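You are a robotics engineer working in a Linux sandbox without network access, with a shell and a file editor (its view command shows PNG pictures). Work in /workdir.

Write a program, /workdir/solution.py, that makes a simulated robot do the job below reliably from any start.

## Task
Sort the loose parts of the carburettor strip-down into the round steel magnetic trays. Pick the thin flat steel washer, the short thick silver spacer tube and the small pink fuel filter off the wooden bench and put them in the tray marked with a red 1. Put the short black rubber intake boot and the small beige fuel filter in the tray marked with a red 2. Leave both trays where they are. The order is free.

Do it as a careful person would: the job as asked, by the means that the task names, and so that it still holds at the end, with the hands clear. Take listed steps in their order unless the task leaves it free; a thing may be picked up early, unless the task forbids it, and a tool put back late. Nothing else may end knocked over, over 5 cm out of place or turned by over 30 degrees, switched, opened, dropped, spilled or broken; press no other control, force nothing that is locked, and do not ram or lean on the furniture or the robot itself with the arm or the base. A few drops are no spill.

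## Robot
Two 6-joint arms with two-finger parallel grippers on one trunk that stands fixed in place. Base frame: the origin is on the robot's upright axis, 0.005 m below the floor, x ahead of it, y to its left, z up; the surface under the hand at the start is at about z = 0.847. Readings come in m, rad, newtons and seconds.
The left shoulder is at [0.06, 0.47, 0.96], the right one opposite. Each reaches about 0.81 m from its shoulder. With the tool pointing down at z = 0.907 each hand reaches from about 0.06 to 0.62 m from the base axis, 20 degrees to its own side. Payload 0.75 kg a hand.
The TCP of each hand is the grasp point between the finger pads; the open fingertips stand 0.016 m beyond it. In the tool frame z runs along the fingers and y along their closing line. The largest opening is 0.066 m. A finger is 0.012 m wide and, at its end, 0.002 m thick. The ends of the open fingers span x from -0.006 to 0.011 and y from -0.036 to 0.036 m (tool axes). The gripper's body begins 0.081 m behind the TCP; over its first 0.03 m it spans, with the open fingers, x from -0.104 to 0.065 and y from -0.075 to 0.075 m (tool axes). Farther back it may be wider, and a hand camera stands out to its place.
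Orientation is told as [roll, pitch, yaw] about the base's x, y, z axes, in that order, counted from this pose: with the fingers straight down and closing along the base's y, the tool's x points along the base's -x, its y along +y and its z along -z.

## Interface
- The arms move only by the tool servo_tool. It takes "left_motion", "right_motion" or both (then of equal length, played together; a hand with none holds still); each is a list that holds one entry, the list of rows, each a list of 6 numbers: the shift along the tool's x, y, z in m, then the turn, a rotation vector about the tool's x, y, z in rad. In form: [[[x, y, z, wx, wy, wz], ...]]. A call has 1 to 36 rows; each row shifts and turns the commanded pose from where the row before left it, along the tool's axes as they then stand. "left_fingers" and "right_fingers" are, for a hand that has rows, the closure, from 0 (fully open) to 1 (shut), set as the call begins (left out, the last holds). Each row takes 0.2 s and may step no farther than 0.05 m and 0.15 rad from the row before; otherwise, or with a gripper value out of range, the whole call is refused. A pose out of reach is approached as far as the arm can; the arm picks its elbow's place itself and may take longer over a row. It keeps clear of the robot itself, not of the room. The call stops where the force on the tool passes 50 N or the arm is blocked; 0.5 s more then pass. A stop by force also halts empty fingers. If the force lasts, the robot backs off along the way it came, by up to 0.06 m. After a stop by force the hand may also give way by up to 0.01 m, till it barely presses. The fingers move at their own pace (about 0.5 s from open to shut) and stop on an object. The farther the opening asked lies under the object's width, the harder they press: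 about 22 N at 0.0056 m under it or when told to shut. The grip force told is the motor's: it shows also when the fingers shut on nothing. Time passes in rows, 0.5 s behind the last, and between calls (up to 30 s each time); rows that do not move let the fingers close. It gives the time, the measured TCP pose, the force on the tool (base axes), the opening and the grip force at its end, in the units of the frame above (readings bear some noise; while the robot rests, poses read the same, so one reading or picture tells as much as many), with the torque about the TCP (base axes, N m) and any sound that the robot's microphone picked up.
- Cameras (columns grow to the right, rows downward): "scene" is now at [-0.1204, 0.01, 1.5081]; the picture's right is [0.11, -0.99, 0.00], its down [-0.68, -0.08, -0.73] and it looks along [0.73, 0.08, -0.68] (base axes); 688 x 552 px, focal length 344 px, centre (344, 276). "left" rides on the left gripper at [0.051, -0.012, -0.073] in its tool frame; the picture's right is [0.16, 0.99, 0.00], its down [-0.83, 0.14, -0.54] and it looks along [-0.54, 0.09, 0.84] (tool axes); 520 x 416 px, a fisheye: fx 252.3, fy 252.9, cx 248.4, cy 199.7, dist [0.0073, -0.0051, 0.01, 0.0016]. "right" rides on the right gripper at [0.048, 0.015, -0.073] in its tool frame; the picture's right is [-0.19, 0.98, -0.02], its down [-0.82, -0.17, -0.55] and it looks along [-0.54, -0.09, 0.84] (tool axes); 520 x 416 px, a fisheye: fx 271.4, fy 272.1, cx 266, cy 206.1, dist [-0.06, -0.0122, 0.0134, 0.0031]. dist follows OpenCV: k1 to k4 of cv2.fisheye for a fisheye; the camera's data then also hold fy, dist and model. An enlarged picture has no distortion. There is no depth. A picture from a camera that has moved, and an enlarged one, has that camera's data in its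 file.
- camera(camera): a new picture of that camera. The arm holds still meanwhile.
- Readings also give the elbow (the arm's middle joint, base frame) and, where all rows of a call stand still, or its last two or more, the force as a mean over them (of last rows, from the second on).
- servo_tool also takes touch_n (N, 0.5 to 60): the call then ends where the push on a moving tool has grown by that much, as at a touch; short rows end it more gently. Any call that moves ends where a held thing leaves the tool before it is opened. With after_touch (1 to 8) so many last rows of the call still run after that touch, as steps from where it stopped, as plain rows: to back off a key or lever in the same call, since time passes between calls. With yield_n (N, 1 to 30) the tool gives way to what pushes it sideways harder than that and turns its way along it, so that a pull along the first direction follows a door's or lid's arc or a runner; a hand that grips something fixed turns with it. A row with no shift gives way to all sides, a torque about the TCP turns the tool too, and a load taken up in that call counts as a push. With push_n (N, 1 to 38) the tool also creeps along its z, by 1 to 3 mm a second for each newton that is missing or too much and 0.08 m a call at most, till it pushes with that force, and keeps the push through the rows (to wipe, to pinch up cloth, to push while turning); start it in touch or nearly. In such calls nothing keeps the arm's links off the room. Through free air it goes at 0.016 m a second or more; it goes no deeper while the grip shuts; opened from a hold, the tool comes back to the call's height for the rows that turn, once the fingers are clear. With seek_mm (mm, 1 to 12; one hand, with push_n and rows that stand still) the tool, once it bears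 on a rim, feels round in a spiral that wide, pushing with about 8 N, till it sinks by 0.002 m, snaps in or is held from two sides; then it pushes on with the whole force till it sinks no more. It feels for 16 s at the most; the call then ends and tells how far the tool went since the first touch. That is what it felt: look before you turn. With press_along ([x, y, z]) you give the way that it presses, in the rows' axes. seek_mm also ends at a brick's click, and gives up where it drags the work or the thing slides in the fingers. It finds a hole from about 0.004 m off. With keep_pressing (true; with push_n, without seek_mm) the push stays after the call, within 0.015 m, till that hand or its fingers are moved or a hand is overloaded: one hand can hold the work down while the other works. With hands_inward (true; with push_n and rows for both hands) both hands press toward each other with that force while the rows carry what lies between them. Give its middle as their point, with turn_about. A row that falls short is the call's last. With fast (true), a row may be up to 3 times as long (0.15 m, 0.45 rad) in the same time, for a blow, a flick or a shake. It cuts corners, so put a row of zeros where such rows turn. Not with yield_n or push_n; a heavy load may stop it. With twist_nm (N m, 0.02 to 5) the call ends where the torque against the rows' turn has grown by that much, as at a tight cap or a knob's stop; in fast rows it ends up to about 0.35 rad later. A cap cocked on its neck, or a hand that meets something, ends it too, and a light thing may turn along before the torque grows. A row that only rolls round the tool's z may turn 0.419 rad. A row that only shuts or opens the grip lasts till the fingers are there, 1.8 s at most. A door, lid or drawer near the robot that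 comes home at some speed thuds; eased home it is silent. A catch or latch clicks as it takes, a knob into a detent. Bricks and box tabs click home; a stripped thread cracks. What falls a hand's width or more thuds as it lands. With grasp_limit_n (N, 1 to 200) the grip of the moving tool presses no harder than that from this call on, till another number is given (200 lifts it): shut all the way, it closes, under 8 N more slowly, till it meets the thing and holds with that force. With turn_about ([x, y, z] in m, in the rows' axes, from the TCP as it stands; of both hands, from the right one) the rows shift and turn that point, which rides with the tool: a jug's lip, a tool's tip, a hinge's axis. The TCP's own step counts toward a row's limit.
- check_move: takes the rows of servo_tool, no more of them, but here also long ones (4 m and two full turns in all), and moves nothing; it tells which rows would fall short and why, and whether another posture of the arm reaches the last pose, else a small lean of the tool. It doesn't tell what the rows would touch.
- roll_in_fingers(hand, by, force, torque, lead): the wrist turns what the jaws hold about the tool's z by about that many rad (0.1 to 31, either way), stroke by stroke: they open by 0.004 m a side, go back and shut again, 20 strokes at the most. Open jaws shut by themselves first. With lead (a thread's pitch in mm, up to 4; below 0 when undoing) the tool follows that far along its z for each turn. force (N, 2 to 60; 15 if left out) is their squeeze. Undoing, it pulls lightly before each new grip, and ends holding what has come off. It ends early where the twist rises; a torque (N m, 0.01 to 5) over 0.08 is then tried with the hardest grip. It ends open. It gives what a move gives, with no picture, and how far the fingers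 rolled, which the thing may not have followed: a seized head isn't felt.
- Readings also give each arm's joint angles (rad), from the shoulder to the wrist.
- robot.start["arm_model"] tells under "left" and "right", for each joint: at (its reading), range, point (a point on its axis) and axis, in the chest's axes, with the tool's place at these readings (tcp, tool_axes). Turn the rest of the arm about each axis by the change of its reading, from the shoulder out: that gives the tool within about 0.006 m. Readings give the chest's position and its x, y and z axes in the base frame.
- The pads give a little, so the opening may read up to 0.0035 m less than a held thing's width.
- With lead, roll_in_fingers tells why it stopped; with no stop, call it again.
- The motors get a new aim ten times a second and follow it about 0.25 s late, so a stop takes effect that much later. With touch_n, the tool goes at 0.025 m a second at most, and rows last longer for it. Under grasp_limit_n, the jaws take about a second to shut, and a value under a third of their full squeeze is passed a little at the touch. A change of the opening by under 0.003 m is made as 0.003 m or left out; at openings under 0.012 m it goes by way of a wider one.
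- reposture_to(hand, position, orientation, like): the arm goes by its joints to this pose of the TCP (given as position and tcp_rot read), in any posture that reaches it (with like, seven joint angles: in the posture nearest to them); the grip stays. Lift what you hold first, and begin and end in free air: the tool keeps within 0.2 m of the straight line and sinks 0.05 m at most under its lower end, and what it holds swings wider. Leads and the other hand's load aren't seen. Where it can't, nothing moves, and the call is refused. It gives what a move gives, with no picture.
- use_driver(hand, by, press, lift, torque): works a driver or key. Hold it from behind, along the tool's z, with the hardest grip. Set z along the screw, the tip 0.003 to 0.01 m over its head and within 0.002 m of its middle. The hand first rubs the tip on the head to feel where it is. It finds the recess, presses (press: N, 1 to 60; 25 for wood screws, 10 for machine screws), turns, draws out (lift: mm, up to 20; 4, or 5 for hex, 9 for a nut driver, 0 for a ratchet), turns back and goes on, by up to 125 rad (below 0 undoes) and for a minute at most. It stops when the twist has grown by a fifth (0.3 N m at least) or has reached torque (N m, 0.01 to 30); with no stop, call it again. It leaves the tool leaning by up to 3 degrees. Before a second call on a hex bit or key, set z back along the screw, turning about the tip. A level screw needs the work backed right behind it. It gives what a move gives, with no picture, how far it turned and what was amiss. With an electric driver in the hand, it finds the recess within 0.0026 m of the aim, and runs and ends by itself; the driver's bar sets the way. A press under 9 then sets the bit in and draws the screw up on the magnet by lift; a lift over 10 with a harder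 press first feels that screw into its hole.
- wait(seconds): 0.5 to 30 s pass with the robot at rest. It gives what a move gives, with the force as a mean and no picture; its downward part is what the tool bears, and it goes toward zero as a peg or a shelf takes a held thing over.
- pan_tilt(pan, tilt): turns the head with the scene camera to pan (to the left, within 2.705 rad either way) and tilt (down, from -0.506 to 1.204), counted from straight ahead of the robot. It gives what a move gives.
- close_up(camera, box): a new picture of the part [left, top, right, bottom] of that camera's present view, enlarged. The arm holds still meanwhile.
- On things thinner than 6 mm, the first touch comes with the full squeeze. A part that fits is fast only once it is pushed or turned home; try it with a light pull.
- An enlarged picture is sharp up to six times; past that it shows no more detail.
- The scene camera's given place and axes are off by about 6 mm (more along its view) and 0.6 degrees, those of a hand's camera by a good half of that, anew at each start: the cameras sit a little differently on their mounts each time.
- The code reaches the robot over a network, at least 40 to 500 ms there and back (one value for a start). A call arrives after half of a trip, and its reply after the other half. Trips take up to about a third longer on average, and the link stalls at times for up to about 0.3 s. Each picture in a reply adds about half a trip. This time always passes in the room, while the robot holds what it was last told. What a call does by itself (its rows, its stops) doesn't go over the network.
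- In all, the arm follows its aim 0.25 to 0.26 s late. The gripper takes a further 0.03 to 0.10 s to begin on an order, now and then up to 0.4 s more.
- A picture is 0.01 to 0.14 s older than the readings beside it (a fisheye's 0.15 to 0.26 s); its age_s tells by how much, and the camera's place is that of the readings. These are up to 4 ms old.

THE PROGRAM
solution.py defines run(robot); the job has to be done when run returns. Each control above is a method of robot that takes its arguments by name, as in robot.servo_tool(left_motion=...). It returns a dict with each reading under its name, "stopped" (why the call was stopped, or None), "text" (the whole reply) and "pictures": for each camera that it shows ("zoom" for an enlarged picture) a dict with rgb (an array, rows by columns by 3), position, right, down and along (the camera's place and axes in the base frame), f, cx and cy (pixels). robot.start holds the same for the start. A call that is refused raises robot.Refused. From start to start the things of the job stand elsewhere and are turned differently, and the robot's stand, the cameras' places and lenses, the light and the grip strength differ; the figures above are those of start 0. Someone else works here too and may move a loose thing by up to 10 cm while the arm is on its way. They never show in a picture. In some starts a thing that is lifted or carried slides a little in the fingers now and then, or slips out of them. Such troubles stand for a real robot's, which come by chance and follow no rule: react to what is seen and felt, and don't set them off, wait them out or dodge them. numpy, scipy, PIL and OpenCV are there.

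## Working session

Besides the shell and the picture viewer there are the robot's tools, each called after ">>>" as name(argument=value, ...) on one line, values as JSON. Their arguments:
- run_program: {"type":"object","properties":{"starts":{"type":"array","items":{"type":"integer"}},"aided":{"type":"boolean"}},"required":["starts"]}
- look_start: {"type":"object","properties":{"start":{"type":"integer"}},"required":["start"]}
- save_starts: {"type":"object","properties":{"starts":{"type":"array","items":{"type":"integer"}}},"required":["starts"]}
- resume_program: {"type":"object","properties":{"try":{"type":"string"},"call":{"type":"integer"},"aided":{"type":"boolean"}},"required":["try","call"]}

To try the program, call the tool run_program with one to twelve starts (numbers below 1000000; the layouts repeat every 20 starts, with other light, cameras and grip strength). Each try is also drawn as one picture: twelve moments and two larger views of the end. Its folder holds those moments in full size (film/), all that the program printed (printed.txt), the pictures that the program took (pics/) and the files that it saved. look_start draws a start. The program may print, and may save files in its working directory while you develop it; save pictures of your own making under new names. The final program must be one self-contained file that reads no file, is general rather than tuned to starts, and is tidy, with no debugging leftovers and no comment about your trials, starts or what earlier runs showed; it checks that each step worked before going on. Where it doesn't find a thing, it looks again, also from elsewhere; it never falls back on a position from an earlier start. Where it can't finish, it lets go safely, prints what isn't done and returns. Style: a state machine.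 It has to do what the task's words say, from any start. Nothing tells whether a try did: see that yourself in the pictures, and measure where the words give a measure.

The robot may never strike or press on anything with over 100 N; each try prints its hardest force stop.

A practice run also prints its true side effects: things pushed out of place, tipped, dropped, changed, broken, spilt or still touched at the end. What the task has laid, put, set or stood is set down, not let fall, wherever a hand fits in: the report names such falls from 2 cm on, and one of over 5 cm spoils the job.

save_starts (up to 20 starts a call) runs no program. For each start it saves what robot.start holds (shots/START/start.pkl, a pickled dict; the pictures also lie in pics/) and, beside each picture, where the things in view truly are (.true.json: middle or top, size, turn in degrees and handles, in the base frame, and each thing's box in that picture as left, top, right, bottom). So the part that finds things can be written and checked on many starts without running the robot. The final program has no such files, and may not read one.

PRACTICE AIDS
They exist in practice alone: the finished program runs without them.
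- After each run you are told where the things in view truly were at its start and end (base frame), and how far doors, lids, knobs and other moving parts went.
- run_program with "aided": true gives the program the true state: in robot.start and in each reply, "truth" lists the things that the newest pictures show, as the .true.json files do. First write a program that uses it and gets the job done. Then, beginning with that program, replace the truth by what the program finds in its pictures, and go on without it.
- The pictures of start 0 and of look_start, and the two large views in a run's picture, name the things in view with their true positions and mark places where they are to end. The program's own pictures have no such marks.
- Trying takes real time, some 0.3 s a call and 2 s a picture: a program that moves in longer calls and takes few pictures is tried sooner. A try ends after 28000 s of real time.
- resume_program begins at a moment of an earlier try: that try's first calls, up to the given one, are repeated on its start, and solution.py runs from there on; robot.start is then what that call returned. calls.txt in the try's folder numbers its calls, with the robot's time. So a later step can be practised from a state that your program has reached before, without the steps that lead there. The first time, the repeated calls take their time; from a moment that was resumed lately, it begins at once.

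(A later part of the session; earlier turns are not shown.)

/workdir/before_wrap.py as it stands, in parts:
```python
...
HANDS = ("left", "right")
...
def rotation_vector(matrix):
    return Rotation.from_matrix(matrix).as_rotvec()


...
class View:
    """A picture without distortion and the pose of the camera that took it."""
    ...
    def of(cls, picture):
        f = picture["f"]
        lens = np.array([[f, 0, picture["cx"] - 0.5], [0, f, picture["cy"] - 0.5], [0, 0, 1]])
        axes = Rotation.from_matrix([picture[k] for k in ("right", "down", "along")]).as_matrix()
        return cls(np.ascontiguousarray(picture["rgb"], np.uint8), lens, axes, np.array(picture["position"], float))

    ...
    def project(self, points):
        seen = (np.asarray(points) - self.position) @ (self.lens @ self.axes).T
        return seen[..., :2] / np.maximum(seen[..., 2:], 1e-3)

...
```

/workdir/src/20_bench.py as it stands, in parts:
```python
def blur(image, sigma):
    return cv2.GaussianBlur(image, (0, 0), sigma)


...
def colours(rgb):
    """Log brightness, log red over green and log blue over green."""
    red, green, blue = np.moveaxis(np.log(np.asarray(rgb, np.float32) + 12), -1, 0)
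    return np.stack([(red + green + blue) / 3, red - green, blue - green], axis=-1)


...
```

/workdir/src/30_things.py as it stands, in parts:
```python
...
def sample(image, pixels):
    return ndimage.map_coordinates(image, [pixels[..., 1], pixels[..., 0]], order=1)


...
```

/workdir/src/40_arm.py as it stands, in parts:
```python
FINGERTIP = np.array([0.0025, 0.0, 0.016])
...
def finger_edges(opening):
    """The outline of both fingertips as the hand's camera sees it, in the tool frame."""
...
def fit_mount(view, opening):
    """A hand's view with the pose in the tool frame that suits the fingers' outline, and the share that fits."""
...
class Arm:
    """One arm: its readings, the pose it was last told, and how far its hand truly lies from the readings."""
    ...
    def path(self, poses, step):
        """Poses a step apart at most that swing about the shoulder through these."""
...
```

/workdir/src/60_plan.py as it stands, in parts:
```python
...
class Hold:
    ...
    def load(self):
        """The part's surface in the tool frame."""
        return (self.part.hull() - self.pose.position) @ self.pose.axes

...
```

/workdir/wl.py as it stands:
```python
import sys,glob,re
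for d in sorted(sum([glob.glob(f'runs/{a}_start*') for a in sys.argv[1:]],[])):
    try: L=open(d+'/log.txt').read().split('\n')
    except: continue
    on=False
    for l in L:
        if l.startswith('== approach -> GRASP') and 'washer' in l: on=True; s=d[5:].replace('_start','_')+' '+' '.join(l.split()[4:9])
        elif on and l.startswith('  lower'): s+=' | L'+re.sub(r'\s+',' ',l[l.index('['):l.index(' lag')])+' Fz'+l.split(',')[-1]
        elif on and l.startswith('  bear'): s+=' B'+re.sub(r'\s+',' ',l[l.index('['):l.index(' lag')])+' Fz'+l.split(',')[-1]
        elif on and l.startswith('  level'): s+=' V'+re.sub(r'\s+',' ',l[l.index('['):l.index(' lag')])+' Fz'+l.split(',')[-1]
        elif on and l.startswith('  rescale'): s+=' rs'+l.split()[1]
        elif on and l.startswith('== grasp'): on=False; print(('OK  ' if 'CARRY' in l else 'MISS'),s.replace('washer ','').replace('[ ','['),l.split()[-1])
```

>>> resume_program(try="030_start49", call=71)

```text
start 49: the program ran to its end; ended at 722 s after 411 calls; force stops 0; side effects: none; picture: runs/037_start49/film.png
truly, at the start (base frame, m): steel washer middle [0.303, 0.151, 0.874], turned -4.0 degrees; magnetic tray 1 top [0.465, 0.07, 0.884], turned -85.0 degrees; intake boot middle [0.446, -0.067, 0.892], turned 28.0 degrees; magnetic tray 2 top [0.583, -0.046, 0.884], turned -85.0 degrees; spacer middle [0.483, 0.25, 0.885], turned -140.0 degrees; fuel filter middle [0.413, 0.294, 0.884], turned 112.0 degrees; fuel filter middle [0.431, -0.282, 0.884], turned 145.0 degrees; magnetic tray middle [0.465, 0.07, 0.891], turned -85.0 degrees; magnetic tray middle [0.583, -0.046, 0.889], turned -85.0 degrees; jet spanner middle [0.624, 0.224, 0.875], turned -20.0 degrees;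 brass brush middle [0.641, 0.128, 0.884], turned -10.0 degrees
truly, at the end (base frame, m): steel washer middle [0.268, 0.187, 0.874], turned -9.0 degrees; magnetic tray 1 top [0.465, 0.07, 0.884], turned -85.0 degrees; intake boot middle [0.446, -0.067, 0.892], turned 28.0 degrees; magnetic tray 2 top [0.583, -0.046, 0.884], turned -85.0 degrees; spacer middle [0.483, 0.25, 0.885], turned -140.0 degrees; fuel filter middle [0.413, 0.294, 0.884], turned 112.0 degrees; fuel filter middle [0.431, -0.282, 0.884], turned 145.0 degrees; magnetic tray middle [0.465, 0.07, 0.891], turned -85.0 degrees; magnetic tray middle [0.583, -0.046, 0.889], turned -85.0 degrees; jet spanner middle [0.624, 0.224, 0.875], turned -20.0 degrees; brass brush middle [0.641, 0.128, 0.884], turned -10.0 degrees; measuring jug middle [0.699, -0.545, 0.941], turned -94.0 degrees
true roll,pitch [ 1.04 -5.  ]
fit 1.0 washer 0.756802036111869 0.00849804997566218 [ 0.52 -1.27  0.02]
push3 pitch5 x-2 roll1.2 | roll 1.3 pit 4.9 x -2.5 dz -0.2 w 0.0 0.0 LOST
push3 pitch5 x0 roll1.2 | roll 1.3 pit 5.3 x 0.8 dz -0.2 w 15.7 0.3 LOST
push3 pitch5 x2 roll1.2 | roll 1.3 pit 4.7 x 1.8 dz -0.2 w 15.7 0.0 LOST
push3 pitch5 x4 roll1.2 | roll 1.3 pit 4.9 x 4.4 dz -0.2 w 15.4 15.4 OK
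push3 pitch5 x6 roll1.2 | roll 1.0 pit 5.2 x 7.3 dz -0.5 w 0.0 0.0 LOST
push3 pitch10 x0 roll1.2 | roll 1.3 pit 12.2 x 4.1 dz -0.2 w 15.4 15.4 OK
push3 pitch10 x2 roll1.2 | roll 1.1 pit 10.1 x 3.6 dz -0.1 w 15.4 15.4 OK
push3 pitch10 x4 roll1.2 | roll 1.1 pit 9.8 x 3.9 dz -0.1 w 15.4 15.4 OK
push3 pitch10 x6 roll1.2 | roll 1.1 pit 9.8 x 5.2 dz 0.1 w 15.4 15.4 OK
push3 pitch20 x2 roll1.2 | roll 1.1 pit 20.4 x 5.9 dz -0.1 w 15.4 15.4 OK
push3 pitch20 x4 roll1.2 | roll 1.2 pit 19.8 x 5.0 dz -0.1 w 15.1 0.0 LOST
push3 pitch20 x6 roll1.2 | roll 1.1 pit 19.9 x 6.7 dz -0.2 w 15.4 15.4 OK
push3 pitch20 x8 roll1.2 | roll 1.3 pit 20.1 x 8.1 dz -0.1 w 15.4 0.0 LOST
push3 pitch-5 x-3 roll1.2 | roll 1.3 pit -3.0 x 0.8 dz -0.2 w 15.7 0.0 LOST
push3 pitch-5 x0 roll1.2 | roll 1.1 pit -5.1 x -0.1 dz 0.1 w 15.7 0.6 LOST
push3 pitch-5 x3 roll1.2 | roll 1.0 pit -5.4 x 0.8 dz 0.2 w 15.7 0.0 LOST
push12 force22 pitch5 x-2 roll1.2 | roll 1.2 pit 5.3 x -1.3 dz 0.0 w 15.4 0.0 LOST
push12 force22 pitch5 x0 roll1.2 | roll 1.3 pit 5.4 x 0.4 dz -0.4 w 15.4 0.0 LOST
push12 force22 pitch5 x2 roll1.2 | roll 1.3 pit 5.3 x 1.2 dz -0.2 w 15.4 0.0 LOST
push12 force22 pitch5 x4 roll1.2 | roll 1.2 pit 5.1 x 4.4 dz 0.1 w 15.4 15.4 OK
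push12 force22 pitch5 x6 roll1.2 | roll 1.2 pit 6.0 x 10.7 dz -0.2 w 0.0 0.0 LOST
push12 force22 pitch10 x0 roll1.2 | roll 1.0 pit 12.4 x 4.5 dz -0.1 w 15.4 15.4 OK
push12 force22 pitch10 x2 roll1.2 | roll 1.6 pit 10.7 x 4.1 dz -0.3 w 15.1 0.0 LOST
push12 force22 pitch10 x4 roll1.2 | roll 1.0 pit 10.5 x 5.1 dz 0.3 w 15.4 15.4 OK
push12 force22 pitch10 x6 roll1.2 | roll 1.0 pit 10.8 x 8.9 dz -0.2 w 0.0 0.0 LOST
push12 force22 pitch20 x2 roll1.2 | roll 0.9 pit 22.3 x 7.4 dz -0.4 w 0.0 0.0 LOST
unseen 0.16761418741708792
```

```bash
cd /workdir
python3 wl.py 011 012 013 018 020 023 026 029 031 | sed 's/ | L.* B/ B/' | cut -c1-110; cat t25.py
```

```text
MISS 011_1 l p5 tw-0 r0.478 B[0.3 0.2 -0.7][-0. 0. -0.1] Fz 6.8] rs0.93 0.034
OK   011_1 l p5 tw-0 r0.455 B[1. -0.4 -3.4][-0.1 -0.2 0. ] Fz 7.4] 0.0153
OK   011_4 r p0 tw-0 r0.509 B[0.7 -0.2 -6. ][-0. -0.1 0. ] Fz 10.4] rs0.975 0.0179
OK   011_5 l p0 tw0 r0.424 B[1.3 -0.1 -8.8][-0. -0.1 0. ] Fz 12.1] rs1.009 0.0181
OK   011_6 l p5 tw-0 r0.440 B[0.4 0. -11.4][-0. -0.1 -0.1] Fz 8.4] rs1.03 0.0169
MISS 012_10 l p0 tw-60 r0.580 B[0.7 0.8 -0.8][-0.6 -0.5 -0.1] Fz 8.7] rs0.988 0.025
OK   012_10 l p0 tw-60 r0.578 B[-0.1 0.1 0.1][0. 0. 0.] Fz 8.5] 0.0166
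MISS 012_10 l p0 tw-75 r0.565 B[-0.4 0.3 -3.4][-1.1 -0.3 0. ] Fz 8.4] 0.033
MISS 012_10 l p5 tw-76 r0.561 B[0.2 0.5 -4.8][-0.7 -0.2 -0. ] Fz 9.4] 0.033
OK   012_10 l p5 tw-77 r0.557 B[0.7 0.1 -3.5][-0.7 -0.1 0.1] Fz 5.3] 0.0156
OK   012_11 l p5 tw0 r0.510 B[-0.3 0. -5.8][-0.1 -0.9 0.1] Fz 11.9] rs0.977 0.0176
MISS 012_12 l p25 tw0 r0.523 B[0.5 0.7 -11.2][-0.3 -1.5 -0. ] Fz 7.2] rs1.035 0.035
OK   012_12 l p25 tw0 r0.553 B[-0.1 0.1 0. ][0.1 -0.3 0. ] Fz 8.3] 0.0167
OK   012_13 l p0 tw0 r0.395 B[-0.1 -0. -8.8][0.1 -0.2 -0.1] Fz 10.1] rs1.001 0.0182
OK   012_7 l p0 tw30 r0.286 B[0.1 0.6 -6.8][0. -0. 0.1] Fz 9.2] rs0.997 0.0151
OK   012_8 l p5 tw0 r0.416 B[-0.6 0. -9.8][0.1 0.1 0. ] Fz 6.3] rs1.015 0.0172
OK   012_9 l p5 tw-0 r0.380 B[0.1 0. -4.7][0. -0.1 0.1] Fz 8.7] rs0.97 0.0156
OK   013_10 l p0 tw-60 r0.582 B[3.8 0.2 -7. ][-0.2 -1.7 0.2] Fz 10.2] roll0.4 rs0.983 0.0156
OK   013_11 l p5 tw-0 r0.510 B[-1. 0.1 -6.6][0. -1.2 0.1] Fz 12.5] roll0.0 rs0.978 0.0
OK   013_11 l p5 tw0 r0.489 B[-0.6 -0. -5.1][-0.1 -2. 0. ] Fz 12.5] roll0.1 0.0175
OK   013_12 l p20 tw0 r0.541 B[0.2 0.1 -5.2][-0.1 -0.8 -0. ] Fz 6.5] roll-0.0 rs1.034 0.0167
OK   013_12 l p20 tw0 r0.545 B[1.6 0.1 -3. ][-0.1 -0.9 0. ] Fz 7.5] roll0.2 0.0167
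OK   013_5 l p0 tw0 r0.424 B[0.2 0.3 -5.6][0.1 -0.3 0.1] Fz 11.1] roll-0.1 rs1.009 0.0175
OK   013_9 l p5 tw-0 r0.380 B[0.3 0. -4.3][-0.1 -0. 0.1] Fz 8.9] roll0.0 rs0.969 0.0156
OK   020_15 l p5 tw0 r0.452 B[0.6 0.1 -6.2][-0. -0.2 0.1] Fz 4.7] roll0.0 rs0.975 0.0168
OK   020_17 l p5 tw0 r0.550 B[0.3 0.3 -4.2][-0. -0.1 -0.2] Fz 8.3] roll0.0 rs0.964 0.0154
OK   020_19 l p0 tw0 r0.454 B[0.4 0.1 -4.3][0. -0.1 -0. ] Fz 9.0] roll-0.1 rs0.968 0.0147
OK   020_25 l p0 tw-0 r0.434 B[0.6 0.4 -8.7][0.3 -0.1 0. ] Fz 13.0] roll0.2 rs0.997 0.0172
MISS 020_27 l p0 tw30 r0.267 B[0.5 0.1 -16.8][0. -0.1 0.1] Fz 11.6] roll0.0 rs1.066 0.0312
OK   020_27 l p0 tw15 r0.286 B[-0.1 -0.2 -3.2][0.1 -0.1 -0. ] Fz 8.8] roll-0.0 0.0
OK   020_27 l p0 tw0 r0.285 B[-0.4 0. -4.2][0. -0.1 -0. ] Fz 9.0] roll0.1 0.0148
OK   020_27 l p0 tw0 r0.369 B[0.4 0.3 -4.5][0. -0.2 -0. ] Fz 9.0] roll-0.2 0.0
OK   020_27 l p0 tw0 r0.361 B[0. 0. -4.9][0. -0. 0.2] Fz 8.6] roll-0.1 0.0148
OK   020_27 l p0 tw-0 r0.369 B[0.6 -0.1 -4.1][-0.3 -0.2 -0. ] Fz 11.6] roll0.0 0.0148
MISS 020_31 l p5 tw-0 r0.452 B[-0.5 0.3 -17.7][-0. -0.6 0.1] Fz 11.9] roll-0.0 rs1.076 0.034
OK   020_31 l p5 tw0 r0.480 B[0.4 -0. -3.9][-0.1 -1.4 0.2] Fz 11.8] roll0.1 0.0175
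OK   020_32 l p20 tw-0 r0.547 B[-0.2 0.2 -4.2][-0.1 -0.5 0. ] Fz 9.3] roll-0.1 rs1.016 0.0166
MISS 020_36 r p0 tw0 r0.356 B[0.8 -0.5 -13.8][0.1 -0.1 -0.1] Fz 7.6] roll-0.1 rs1.051 0.0339
OK   020_36 r p0 tw-0 r0.372 B[0.7 -0.3 -3.7][0.1 -0.1 0.2] Fz 8.9] roll0.0 0.0171
OK   023_12 l p20 tw0 r0.540 B[0.1 0.3 -8.9][0.2 -0.8 0.2] Fz 10.2] roll-0.1 rs1.034 0.0167
OK   023_13 l p0 tw-0 r0.394 B[0.5 -0.2 -7.8][-0.1 -0.2 -0.1] Fz 12.8] roll0.1 rs1.0 0.018
OK   023_17 l p5 tw0 r0.549 B[0.4 0.3 -5.3][-0. -0.1 -0.1] Fz 5.8] roll0.1 rs0.97 0.0154
MISS 023_27 l p0 tw-0 r0.271 B[0.9 0.3 -14.1][-0.1 -0.1 -0.1] Fz 9.0] roll0.1 rs1.05 0.0312
OK   023_27 l p0 tw0 r0.287 B[-0.3 -0. -4. ][-0. -0.1 -0. ] Fz 11.0] roll-0.0 0.0148
OK   026_41 l p5 tw-0 r0.453 B[0.1 -0.4 -9.4][0.2 -0.1 0.2] Fz 8.4] roll0.0 rs1.023 0.0153
OK   026_42 l p0 tw0 r0.425 B[0.4 -0.6 -6.7][0.2 -0.5 -0. ] Fz 8.2] roll0.0 rs0.988 0.0179
OK   026_43 l p0 tw-0 r0.301 B[0.3 -0.1 -8.4][0.4 -0.3 -0.4] Fz 9.1] roll-0.1 rs0.991 0.0157
OK   026_44 r p0 tw0 r0.480 B[0.6 -0.2 -11.6][0. -0.2 0. ] Fz 13.7] roll0.1 rs1.025 0.0178
OK   026_45 l p0 tw0 r0.443 B[0.1 -0.1 -3.4][0.1 -0.2 0. ] Fz 1.0] roll0.1 rs0.97 0.0174
OK   026_46 l p5 tw0 r0.439 B[0.4 -0.1 -6.6][0.1 -0. 0. ] Fz 14.8] roll0.1 rs0.989 0.0168
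OK   029_3 l p0 tw0 r0.303 B[0.4 0.2 -5.3][0.1 -0.1 -0. ] Fz 10.5] roll-0.0 rs0.971 0.0155
OK   029_7 l p0 tw15 r0.285 B[-0.5 0.7 -8.8][0. -0. 0.1] Fz 8.5] roll0.0 rs1.003 0.0148
MISS 031_49 l p5 tw0 r0.399 B[-0.9 0.1 0.1][-0.2 0.4 -0.7] Fz 13.0] roll0.2 0.0339
MISS 031_49 l p5 tw-0 r0.399 B[-0.2 0.1 0. ][0. 0.1 -0.2] Fz 14.8] roll-0.1 rs0.89 0.0339
OK   031_49 l p5 tw-0 r0.392 B[0.3 0. -6.1][0. 0. 0.] Fz 11.4] roll-0.0 0.0154
OK   031_50 l p0 tw-60 r0.581 B[3. 1.1 -7. ][-0.4 -1.6 -0.3] Fz 16.0] roll0.2 rs0.987 0.0154
OK   031_50 r p0 tw0 r0.506 B[0.5 -0. -6.9][-0.1 -0.1 0. ] Fz 7.7] roll-0.1 0.0154
OK   031_55 l p5 tw-0 r0.436 B[0.4 -0. -9.5][0. -0.1 -0. ] Fz 15.4] roll0.1 rs1.008 0.0168
MISS 031_57 l p5 tw-0 r0.497 B[0.2 0.5 -17.6][-0.1 -0.1 -0.2] Fz 4.6] roll0.1 rs1.082 0.0319
OK   031_57 l p5 tw0 r0.525 B[0.4 0.2 -3.7][0.1 -0.1 0. ] Fz 10.8] roll0.0 0.0154
# offline plan simulation
from dev import *
import os
from multiprocessing import Pool
class R: pass
def _hold(h):
    p=h.arm.to_polar(h.pose); return f"{h.arm.name[0]}p{np.degrees(h.pose.pitch):.0f}t{np.degrees(p[5]):.0f}{'E' if h.width>2*h.part.radius+1e-6 else ''}c{h.cost:.0f}"
def job(d):
    D=load(d); v=D['view']; z=D['h']; r=R(); r.start=pickle.load(open(f"shots/{D['name']}/start.pkl",'rb'))
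    J=Job(r); B=J.bench=Bench(v,z,[a.shoulder for a in J.arms]); B.note_scene(v); o=D['name']; t0=time.time()
    for n in KINDS:
        for k in range(3):
            if not J.wants_moving(n): break
            if not J.plan(B.parts[n],J.arms): o+=f' | {n[:4]} NONE'; break
            B.parts.pop(n); p=J.plan_place(); B.parts[n]=p.part
            o+=f" | {n[:4]}{' RELAY' if J.hand_over else ''} {_hold(J.grip)}>{_hold(p)[1:]}"+(str(np.round((p.part.xy-B.trays[KINDS[n].tray].xy)@about_z(p.arm.to_polar(p.pose)[0])[:2,:2]*1e3))+f' s{strain(p.arm,p.pose):.0f} d{distance(p.arm.shoulder,B.trays[KINDS[n].tray].xy):.3f}' if sys.argv[1:] else '')
    return o+f' {time.time()-t0:.0f}s'
for o in Pool(2).imap(job,[d for d in DIRS if not sys.argv[1:] or d.split('start')[-1] in sys.argv[1:]]): print(o)
```

```bash
cd /workdir && sed 's/  */ /g; s/\[ /[/g; s/np.float64//g' runs/031_start50/log.txt | sed -n 10,34p | cut -c1-150; sed -n 28,48p runs/031_start50/calls.txt | tr '\n' ';'; grep -h "  settle" runs/0[123]*/log.txt | sed 's/.*lag\[//; s/\].*//' | awk '{print int($3/5)*5}' | sort -n | uniq -c | tr '\n' ';'; for f in runs/0[123]*/log.txt; do grep "  settle" $f | sed 's/.*lag\[//; s/\].*//' | awk -v f=$f '$3<-12{print f,$3}'; done | tr '\n' ';' | sed 's/runs.//g; s/.log.txt//g'
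```

```text
 t48.8 tip[314. 418.3 56.2] aim[318.3 413.2 100. ] roll-2.0 pit2.9 w40.0 g0.0 F[36.6 1. 4.7] {}
 travel True [-10.5 2.8 -28. ][2. 2.9 -0. ] lag[-2. 2.6 -28. ] F[28.8, -22.6, 4.7]
 t49.9 tip[328.3 412.9 29.6] aim[330.4 409.4 74. ] roll-0.1 pit-0.3 w25.1 g0.1 F[39.5 -0.4 3.1] {'opening': (0.025268729695689152)}
 settle True [1.2 -1.1 -0.4][0.1 -0.3 0.1] lag[-0.8 1.5 -28.3] F[30.3, -25.4, 3.1]
 loc [0.8 -0.1 -0.4][0.1 0.2 0.1] wrist [0.7 -1.4 -0.4]
 confirm 1 washer True 0.84 [0.2 -0.2]
 t52.5 tip[325.9 413.3 8.7] aim[330.4 409.6 52.3] roll-0.2 pit-0.1 w25.1 g0.1 F[29. -0.2 -0.3] {}
 lower 52.5 [-2.4 0.1 0.7][0.2 -0.1 0.2] lag[-3.2 1.6 -27.7] F[22.3, -18.5, -0.3]
 t54.7 tip[326.9 413.5 1.8] aim[330.7 409.4 52.3] roll0.9 pit-0.8 w25.8 g2.3 F[25.4 -0.2 10.9] {'push_n': 3}
 t56.9 tip[330.5 412.8 1.9] aim[331.8 408.5 45.5] roll1.3 pit-1.4 w26.0 g2.4 F[14.8 -0.5 16.9] {'push_n': 3}
 t59.1 tip[332.9 411.1 1.6] aim[334.1 406.6 45.6] roll0.2 pit-1.7 w26.0 g3.4 F[3.6 1. 16. ] {'push_n': 3}
 bear [3. 1.1 -7. ][-0.4 -1.6 -0.3] lag[-0.2 2.7 -27.7] F[3.4, -1.5, 16.0] roll0.2
 rescale 0.987 z0.869 wash@0.507,0.105 pink@0.457,0.220 spac@0.447,0.152 beig@0.572,-0.246 boot@0.277,-0.209
 t61.5 tip[329.3 399.1 -0.4] aim[330.3 395.6 43.4] roll0.5 pit-2.0 w15.4 g13.7 F[-5. -0.6 9.8] {'opening': 0, 'grasp_limit_n': 14}
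 holding True 61.5 0.0154 13.7
== grasp -> CARRY opening 0.0154
 t63.1 tip[325.8 399.7 30.9] aim[328.6 395.4 92. ] roll-0.6 pit-1.2 w15.4 g13.8 F[-28.2 -0.4 -6.6] {}
 t64.1 tip[320.1 399.6 30.9] aim[322.3 395.3 109.4] roll-1.8 pit-0.5 w15.4 g14.1 F[35.1 0.1 -0.1] {}
 t65.1 tip[317.7 399.5 35.2] aim[320.3 395.3 114.3] roll-2.0 pit-0.4 w15.4 g14.1 F[26.9 0.5 -1. ] {}
 t66.0 tip[317.7 399.5 35.2] aim[320.3 395.3 114.3] roll-2.0 pit-0.4 w15.4 g13.9 F[26.1 -0.4 -2. ] {}
 t67.0 tip[317.7 399.5 35.2] aim[320.3 395.3 114.3] roll-2.0 pit-0.4 w15.4 g13.8 F[27. 0.1 -1.1] {}
 t68.0 tip[317.7 399.5 35.2] aim[320.3 395.3 114.3] roll-2.0 pit-0.4 w15.4 g14.1 F[26.4 0.6 -1.4] {}
 t68.9 tip[317.7 399.5 35.2] aim[320.3 395.3 114.3] roll-2.0 pit-0.4 w15.4 g14.1 F[25.9 0.4 -0.9] {}
 t69.9 tip[317.7 399.5 35.2] aim[320.3 395.3 114.3] roll-2.0 pit-0.4 w15.4 g13.7 F[26.3 -0.4 -1.9] {}
 t70.9 tip[317.7 399.5 35.2] aim[320.3 395.3 114.3] roll-2.0 pit-0.4 w15.4 g14.2 F[27.1 -0.2 -0.9] {}
28 40.0 s servo_tool;29 43.4 s servo_tool;30 44.9 s servo_tool;31 45.0 s close_up;32 45.2 s close_up;33 46.4 s close_up;34 48.8 s servo_tool;35 49.9 s servo_tool;36 50.0 s close_up;37 50.6 s close_up;38 52.5 s servo_tool;39 54.7 s servo_tool;40 56.9 s servo_tool;41 59.1 s servo_tool;42 61.5 s servo_tool;43 63.1 s servo_tool;44 64.1 s servo_tool;45 65.1 s servo_tool;46 66.0 s servo_tool;47 67.0 s servo_tool;48 68.0 s servo_tool;      1 -60;      8 -40;     14 -35;     36 -30;     42 -25;     35 -20;     28 -15;     33 -10;     64 -5;    228 0;     44 5;      2 10;      3 15;011_start4 -39.8;011_start4 -33.1;011_start4 -17.6;011_start4 -30.9;011_start4 -29.3;011_start5 -22.5;011_start5 -23.5;011_start5 -22.6;011_start5 -17.6;011_start5 -38.1;011_start5 -39.6;011_start5 -14.2;011_start6 -26.9;011_start6 -25.9;011_start6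 -32.4;011_start6 -34.6;011_start6 -35.6;011_start6 -31.6;011_start6 -26.9;011_start6 -25.7;011_start6 -26.;011_start6 -33.;011_start6 -29.8;012_start10 -20.;012_start10 -30.5;012_start10 -23.9;012_start10 -31.7;012_start10 -19.5;012_start10 -22.8;012_start11 -18.4;012_start11 -28.7;012_start11 -29.5;012_start11 -16.9;012_start11 -17.9;012_start11 -37.8;012_start11 -23.5;012_start12 -34.;012_start12 -34.3;012_start12 -33.;012_start12 -14.6;012_start12 -32.1;012_start13 -25.5;012_start13 -36.7;012_start13 -21.7;012_start13 -31.1;012_start7 -15.9;012_start8 -27.;012_start8 -34.4;012_start8 -27.;012_start8 -26.2;012_start8 -28.6;012_start8 -38.3;012_start9 -12.6;012_start9 -17.9;012_start9 -20.9;013_start10 -22.9;013_start10 -30.4;013_start10 -20.;013_start11 -17.2;013_start11 -23.7;013_start11 -27.;013_start11 -32.3;013_start11 -18.3;013_start11 -19.5;013_start11 -29.1;013_start11 -41.1;013_start12 -36.7;013_start12 -36.2;013_start12 -17.5;013_start12 -32.8;013_start12 -26.7;013_start12 -32.2;013_start12 -12.3;013_start5 -21.9;013_start5 -22.7;013_start5 -22.5;013_start5 -19.8;013_start5 -29.7;013_start9 -13.2;013_start9 -22.3;013_start9 -40.;019_start14 -32.3;019_start16 -29.8;019_start16 -18.1;019_start16 -23.1;019_start16 -27.7;019_start16 -24.3;019_start16 -24.3;019_start16 -27.7;019_start18 -30.9;019_start18 -27.5;019_start18 -29.7;019_start18 -31.9;019_start18 -27.9;019_start18 -26.7;019_start18 -24.5;019_start18 -25.4;019_start18 -32.5;019_start18 -34.5;019_start18 -39.9;019_start18 -30.3;020_start15 -29.5;020_start15 -28.9;020_start15 -29.6;020_start15 -31.4;020_start15 -19.1;020_start15 -14.4;020_start17 -31.6;020_start17 -15.5;020_start19 -18.2;020_start25 -18.6;020_start25 -26.2;020_start25 -20.6;020_start25 -42.4;020_start25 -42.5;020_start27 -25.9;020_start31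 -15.1;020_start31 -23.5;020_start31 -27.5;020_start31 -29.8;020_start31 -18.1;020_start31 -37.1;020_start32 -32.7;020_start32 -19.6;020_start32 -26.5;020_start32 -34.6;020_start32 -26.9;020_start32 -40.7;020_start36 -33.1;020_start36 -21.3;020_start36 -23.3;020_start36 -22.5;020_start36 -25.;023_start12 -22.5;023_start12 -14.8;023_start12 -13.;023_start12 -19.8;023_start12 -18.3;023_start12 -14.6;023_start13 -24.2;023_start13 -35.2;023_start13 -27.;023_start17 -25.6;024_start10 -33.5;024_start12 -39.;024_start12 -30.2;024_start12 -33.3;024_start12 -18.2;024_start12 -20.1;024_start12 -14.9;024_start12 -17.3;024_start12 -34.7;024_start13 -23.4;024_start13 -13.1;026_start42 -32.9;026_start42 -16.1;026_start44 -42.7;026_start44 -41.5;026_start44 -37.2;026_start44 -34.9;026_start44 -29.2;026_start45 -26.9;026_start45 -23.8;026_start45 -41.6;026_start46 -20.5;026_start46 -27.7;026_start46 -31.;026_start46 -20.9;026_start46 -12.4;027_start10 -21.1;027_start10 -14.8;027_start10 -17.4;029_start3 -18.9;029_start7 -24.1;031_start50 -28.3;031_start50 -60.7;031_start55 -22.4;031_start57 -12.7;
```

>>> save_starts(starts=[41,42,43,44,45,46,47,48,49,50,51,52,53,54,55,56,57,58,27,36])

```text
shots/41: start.pkl, pics/000_scene.true.json, pics/000_right.true.json, pics/000_left.true.json
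shots/42: start.pkl, pics/000_scene.true.json, pics/000_right.true.json, pics/000_left.true.json
shots/43: start.pkl, pics/000_scene.true.json, pics/000_right.true.json, pics/000_left.true.json
shots/44: start.pkl, pics/000_scene.true.json, pics/000_right.true.json, pics/000_left.true.json
shots/45: start.pkl, pics/000_scene.true.json, pics/000_right.true.json, pics/000_left.true.json
shots/46: start.pkl, pics/000_scene.true.json, pics/000_right.true.json, pics/000_left.true.json
shots/47: start.pkl, pics/000_scene.true.json, pics/000_right.true.json, pics/000_left.true.json
shots/48: start.pkl, pics/000_scene.true.json, pics/000_right.true.json, pics/000_left.true.json
shots/49: start.pkl, pics/000_scene.true.json, pics/000_right.true.json, pics/000_left.true.json
shots/50: start.pkl, pics/000_scene.true.json, pics/000_right.true.json, pics/000_left.true.json
shots/51: start.pkl, pics/000_scene.true.json, pics/000_right.true.json, pics/000_left.true.json
shots/52: start.pkl, pics/000_scene.true.json, pics/000_right.true.json, pics/000_left.true.json
shots/53: start.pkl, pics/000_scene.true.json, pics/000_right.true.json, pics/000_left.true.json
shots/54: start.pkl, pics/000_scene.true.json, pics/000_right.true.json, pics/000_left.true.json
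shots/55: start.pkl, pics/000_scene.true.json, pics/000_right.true.json, pics/000_left.true.json
shots/56: start.pkl, pics/000_scene.true.json, pics/000_right.true.json, pics/000_left.true.json
shots/57: start.pkl, pics/000_scene.true.json, pics/000_right.true.json, pics/000_left.true.json
shots/58: start.pkl, pics/000_scene.true.json, pics/000_right.true.json, pics/000_left.true.json
shots/27: start.pkl, pics/000_scene.true.json, pics/000_right.true.json, pics/000_left.true.json
shots/36: start.pkl, pics/000_scene.true.json, pics/000_right.true.json, pics/000_left.true.json
```

```bash
cd /workdir && cat > t32.py <<'EOF'
# calibration pictures of past runs: fit and contrast
import glob,json,sys,pickle,os
exec(''.join(open(f).read() for f in sorted(glob.glob('src/*.py'))))
np.set_printoptions(precision=1,suppress=True,linewidth=200)
class R: pass
for d in sorted(sum([glob.glob(f'runs/{a}_start*') for a in sys.argv[1:]],[])):
    n=d.split('start')[1]
    if not os.path.exists(f'shots/{n}/start.pkl'): continue
    r=R(); r.start=pickle.load(open(f'shots/{n}/start.pkl','rb')); arms=[Arm(r,h) for h in HANDS]; o=n
    for p in sorted(glob.glob(d+'/pics/*zoom.json')):
        j=json.load(open(p))
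        if not (j['position'][2]<1.4 and 395<j['f']<440 and 283<j['cy']<293 and abs(j['cx']-261)<3): continue
        j['rgb']=cv2.imread(p[:-4]+'png')[...,::-1]; v=View.of(j); best=[]
        for a in arms:
            f,fit=fit_mount(View(v.rgb,v.lens,*a.mount),0.04); best.append((fit,a.name,f,a))
        fit,_,f,a=max(best); P,S=finger_edges(.04); px=f.project(P); al=f.project(P+S)-px; out=al[:,::-1]*[-1,1]/np.linalg.norm(al,axis=1,keepdims=True)
        L=blur(colours(v.rgb)[...,0],1.); c=sample(L,px+3*out)-sample(L,px-3*out)
        o+=f" | {a.name[0]} {fit:.2f} c{np.median(c.reshape(6,-1),axis=1).min():.2f} {np.degrees(rotation_vector(f.axes.T@a.mount[0]))}"
    print(o)
EOF
python3 t32.py 026 030
```

```text
41 | r 0.92 c0.62 [-0.1 -0.   0.3] | l 0.93 c0.06 [ 0.2  0.1 -0.1]
42 | l 0.95 c0.38 [ 0.   0.1 -0.2]
43 | l 0.97 c0.33 [-0. -0.  0.] | r 0.92 c-0.08 [-0.1  0.   0.1]
44 | r 1.00 c0.63 [ 0.1 -0.1  0.2]
45 | l 0.98 c0.62 [-0.1  0.   0. ]
46 | l 0.95 c0.87 [ 0.1 -0.1 -0.1] | r 0.97 c0.16 [0.1 0.  0.1]
47 | l 1.00 c0.47 [ 0.2 -0.  -0.4] | r 0.98 c0.48 [-0. -0. -0.]
48 | l 0.95 c0.71 [ 0.   0.  -0.1] | r 0.92 c0.47 [-0.1 -0.   0.1]
49 | l 0.92 c0.03 [-0.1  0.1  1.1] | r 1.00 c0.53 [-0.1  0.   0.3]
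50 | r 0.97 c0.53 [-0.1 -0.1  0.6] | l 0.98 c0.41 [-0.1  0.   0.4]
51 | r 1.00 c0.64 [0.  0.  0.3] | l 1.00 c0.76 [-0.1 -0.  -0.2]
52 | r 0.93 c0.34 [-0.  0. -0.] | l 1.00 c0.55 [ 0.   0.  -0.1]
53 | l 1.00 c0.61 [ 0.1 -0.1 -0.3]
54 | l 0.95 c0.52 [ 0.1  0.  -0.1] | r 0.97 c0.73 [-0.  -0.1  0.1]
55 | r 1.00 c0.64 [ 0.2  0.  -0.1] | l 0.97 c0.17 [ 0.  -0.  -0.2]
56 | r 1.00 c0.65 [ 0.1  0.  -0. ]
57 | l 0.88 c0.47 [ 0.   0.1 -0.1] | r 0.80 c0.23 [-0.6  0.1  0.4] | r 0.93 c0.40 [-0.2 -0.   0.5]
58 | r 1.00 c0.62 [-0.1  0.   0.3] | l 1.00 c0.58 [ 0.  -0.1 -0. ]
```

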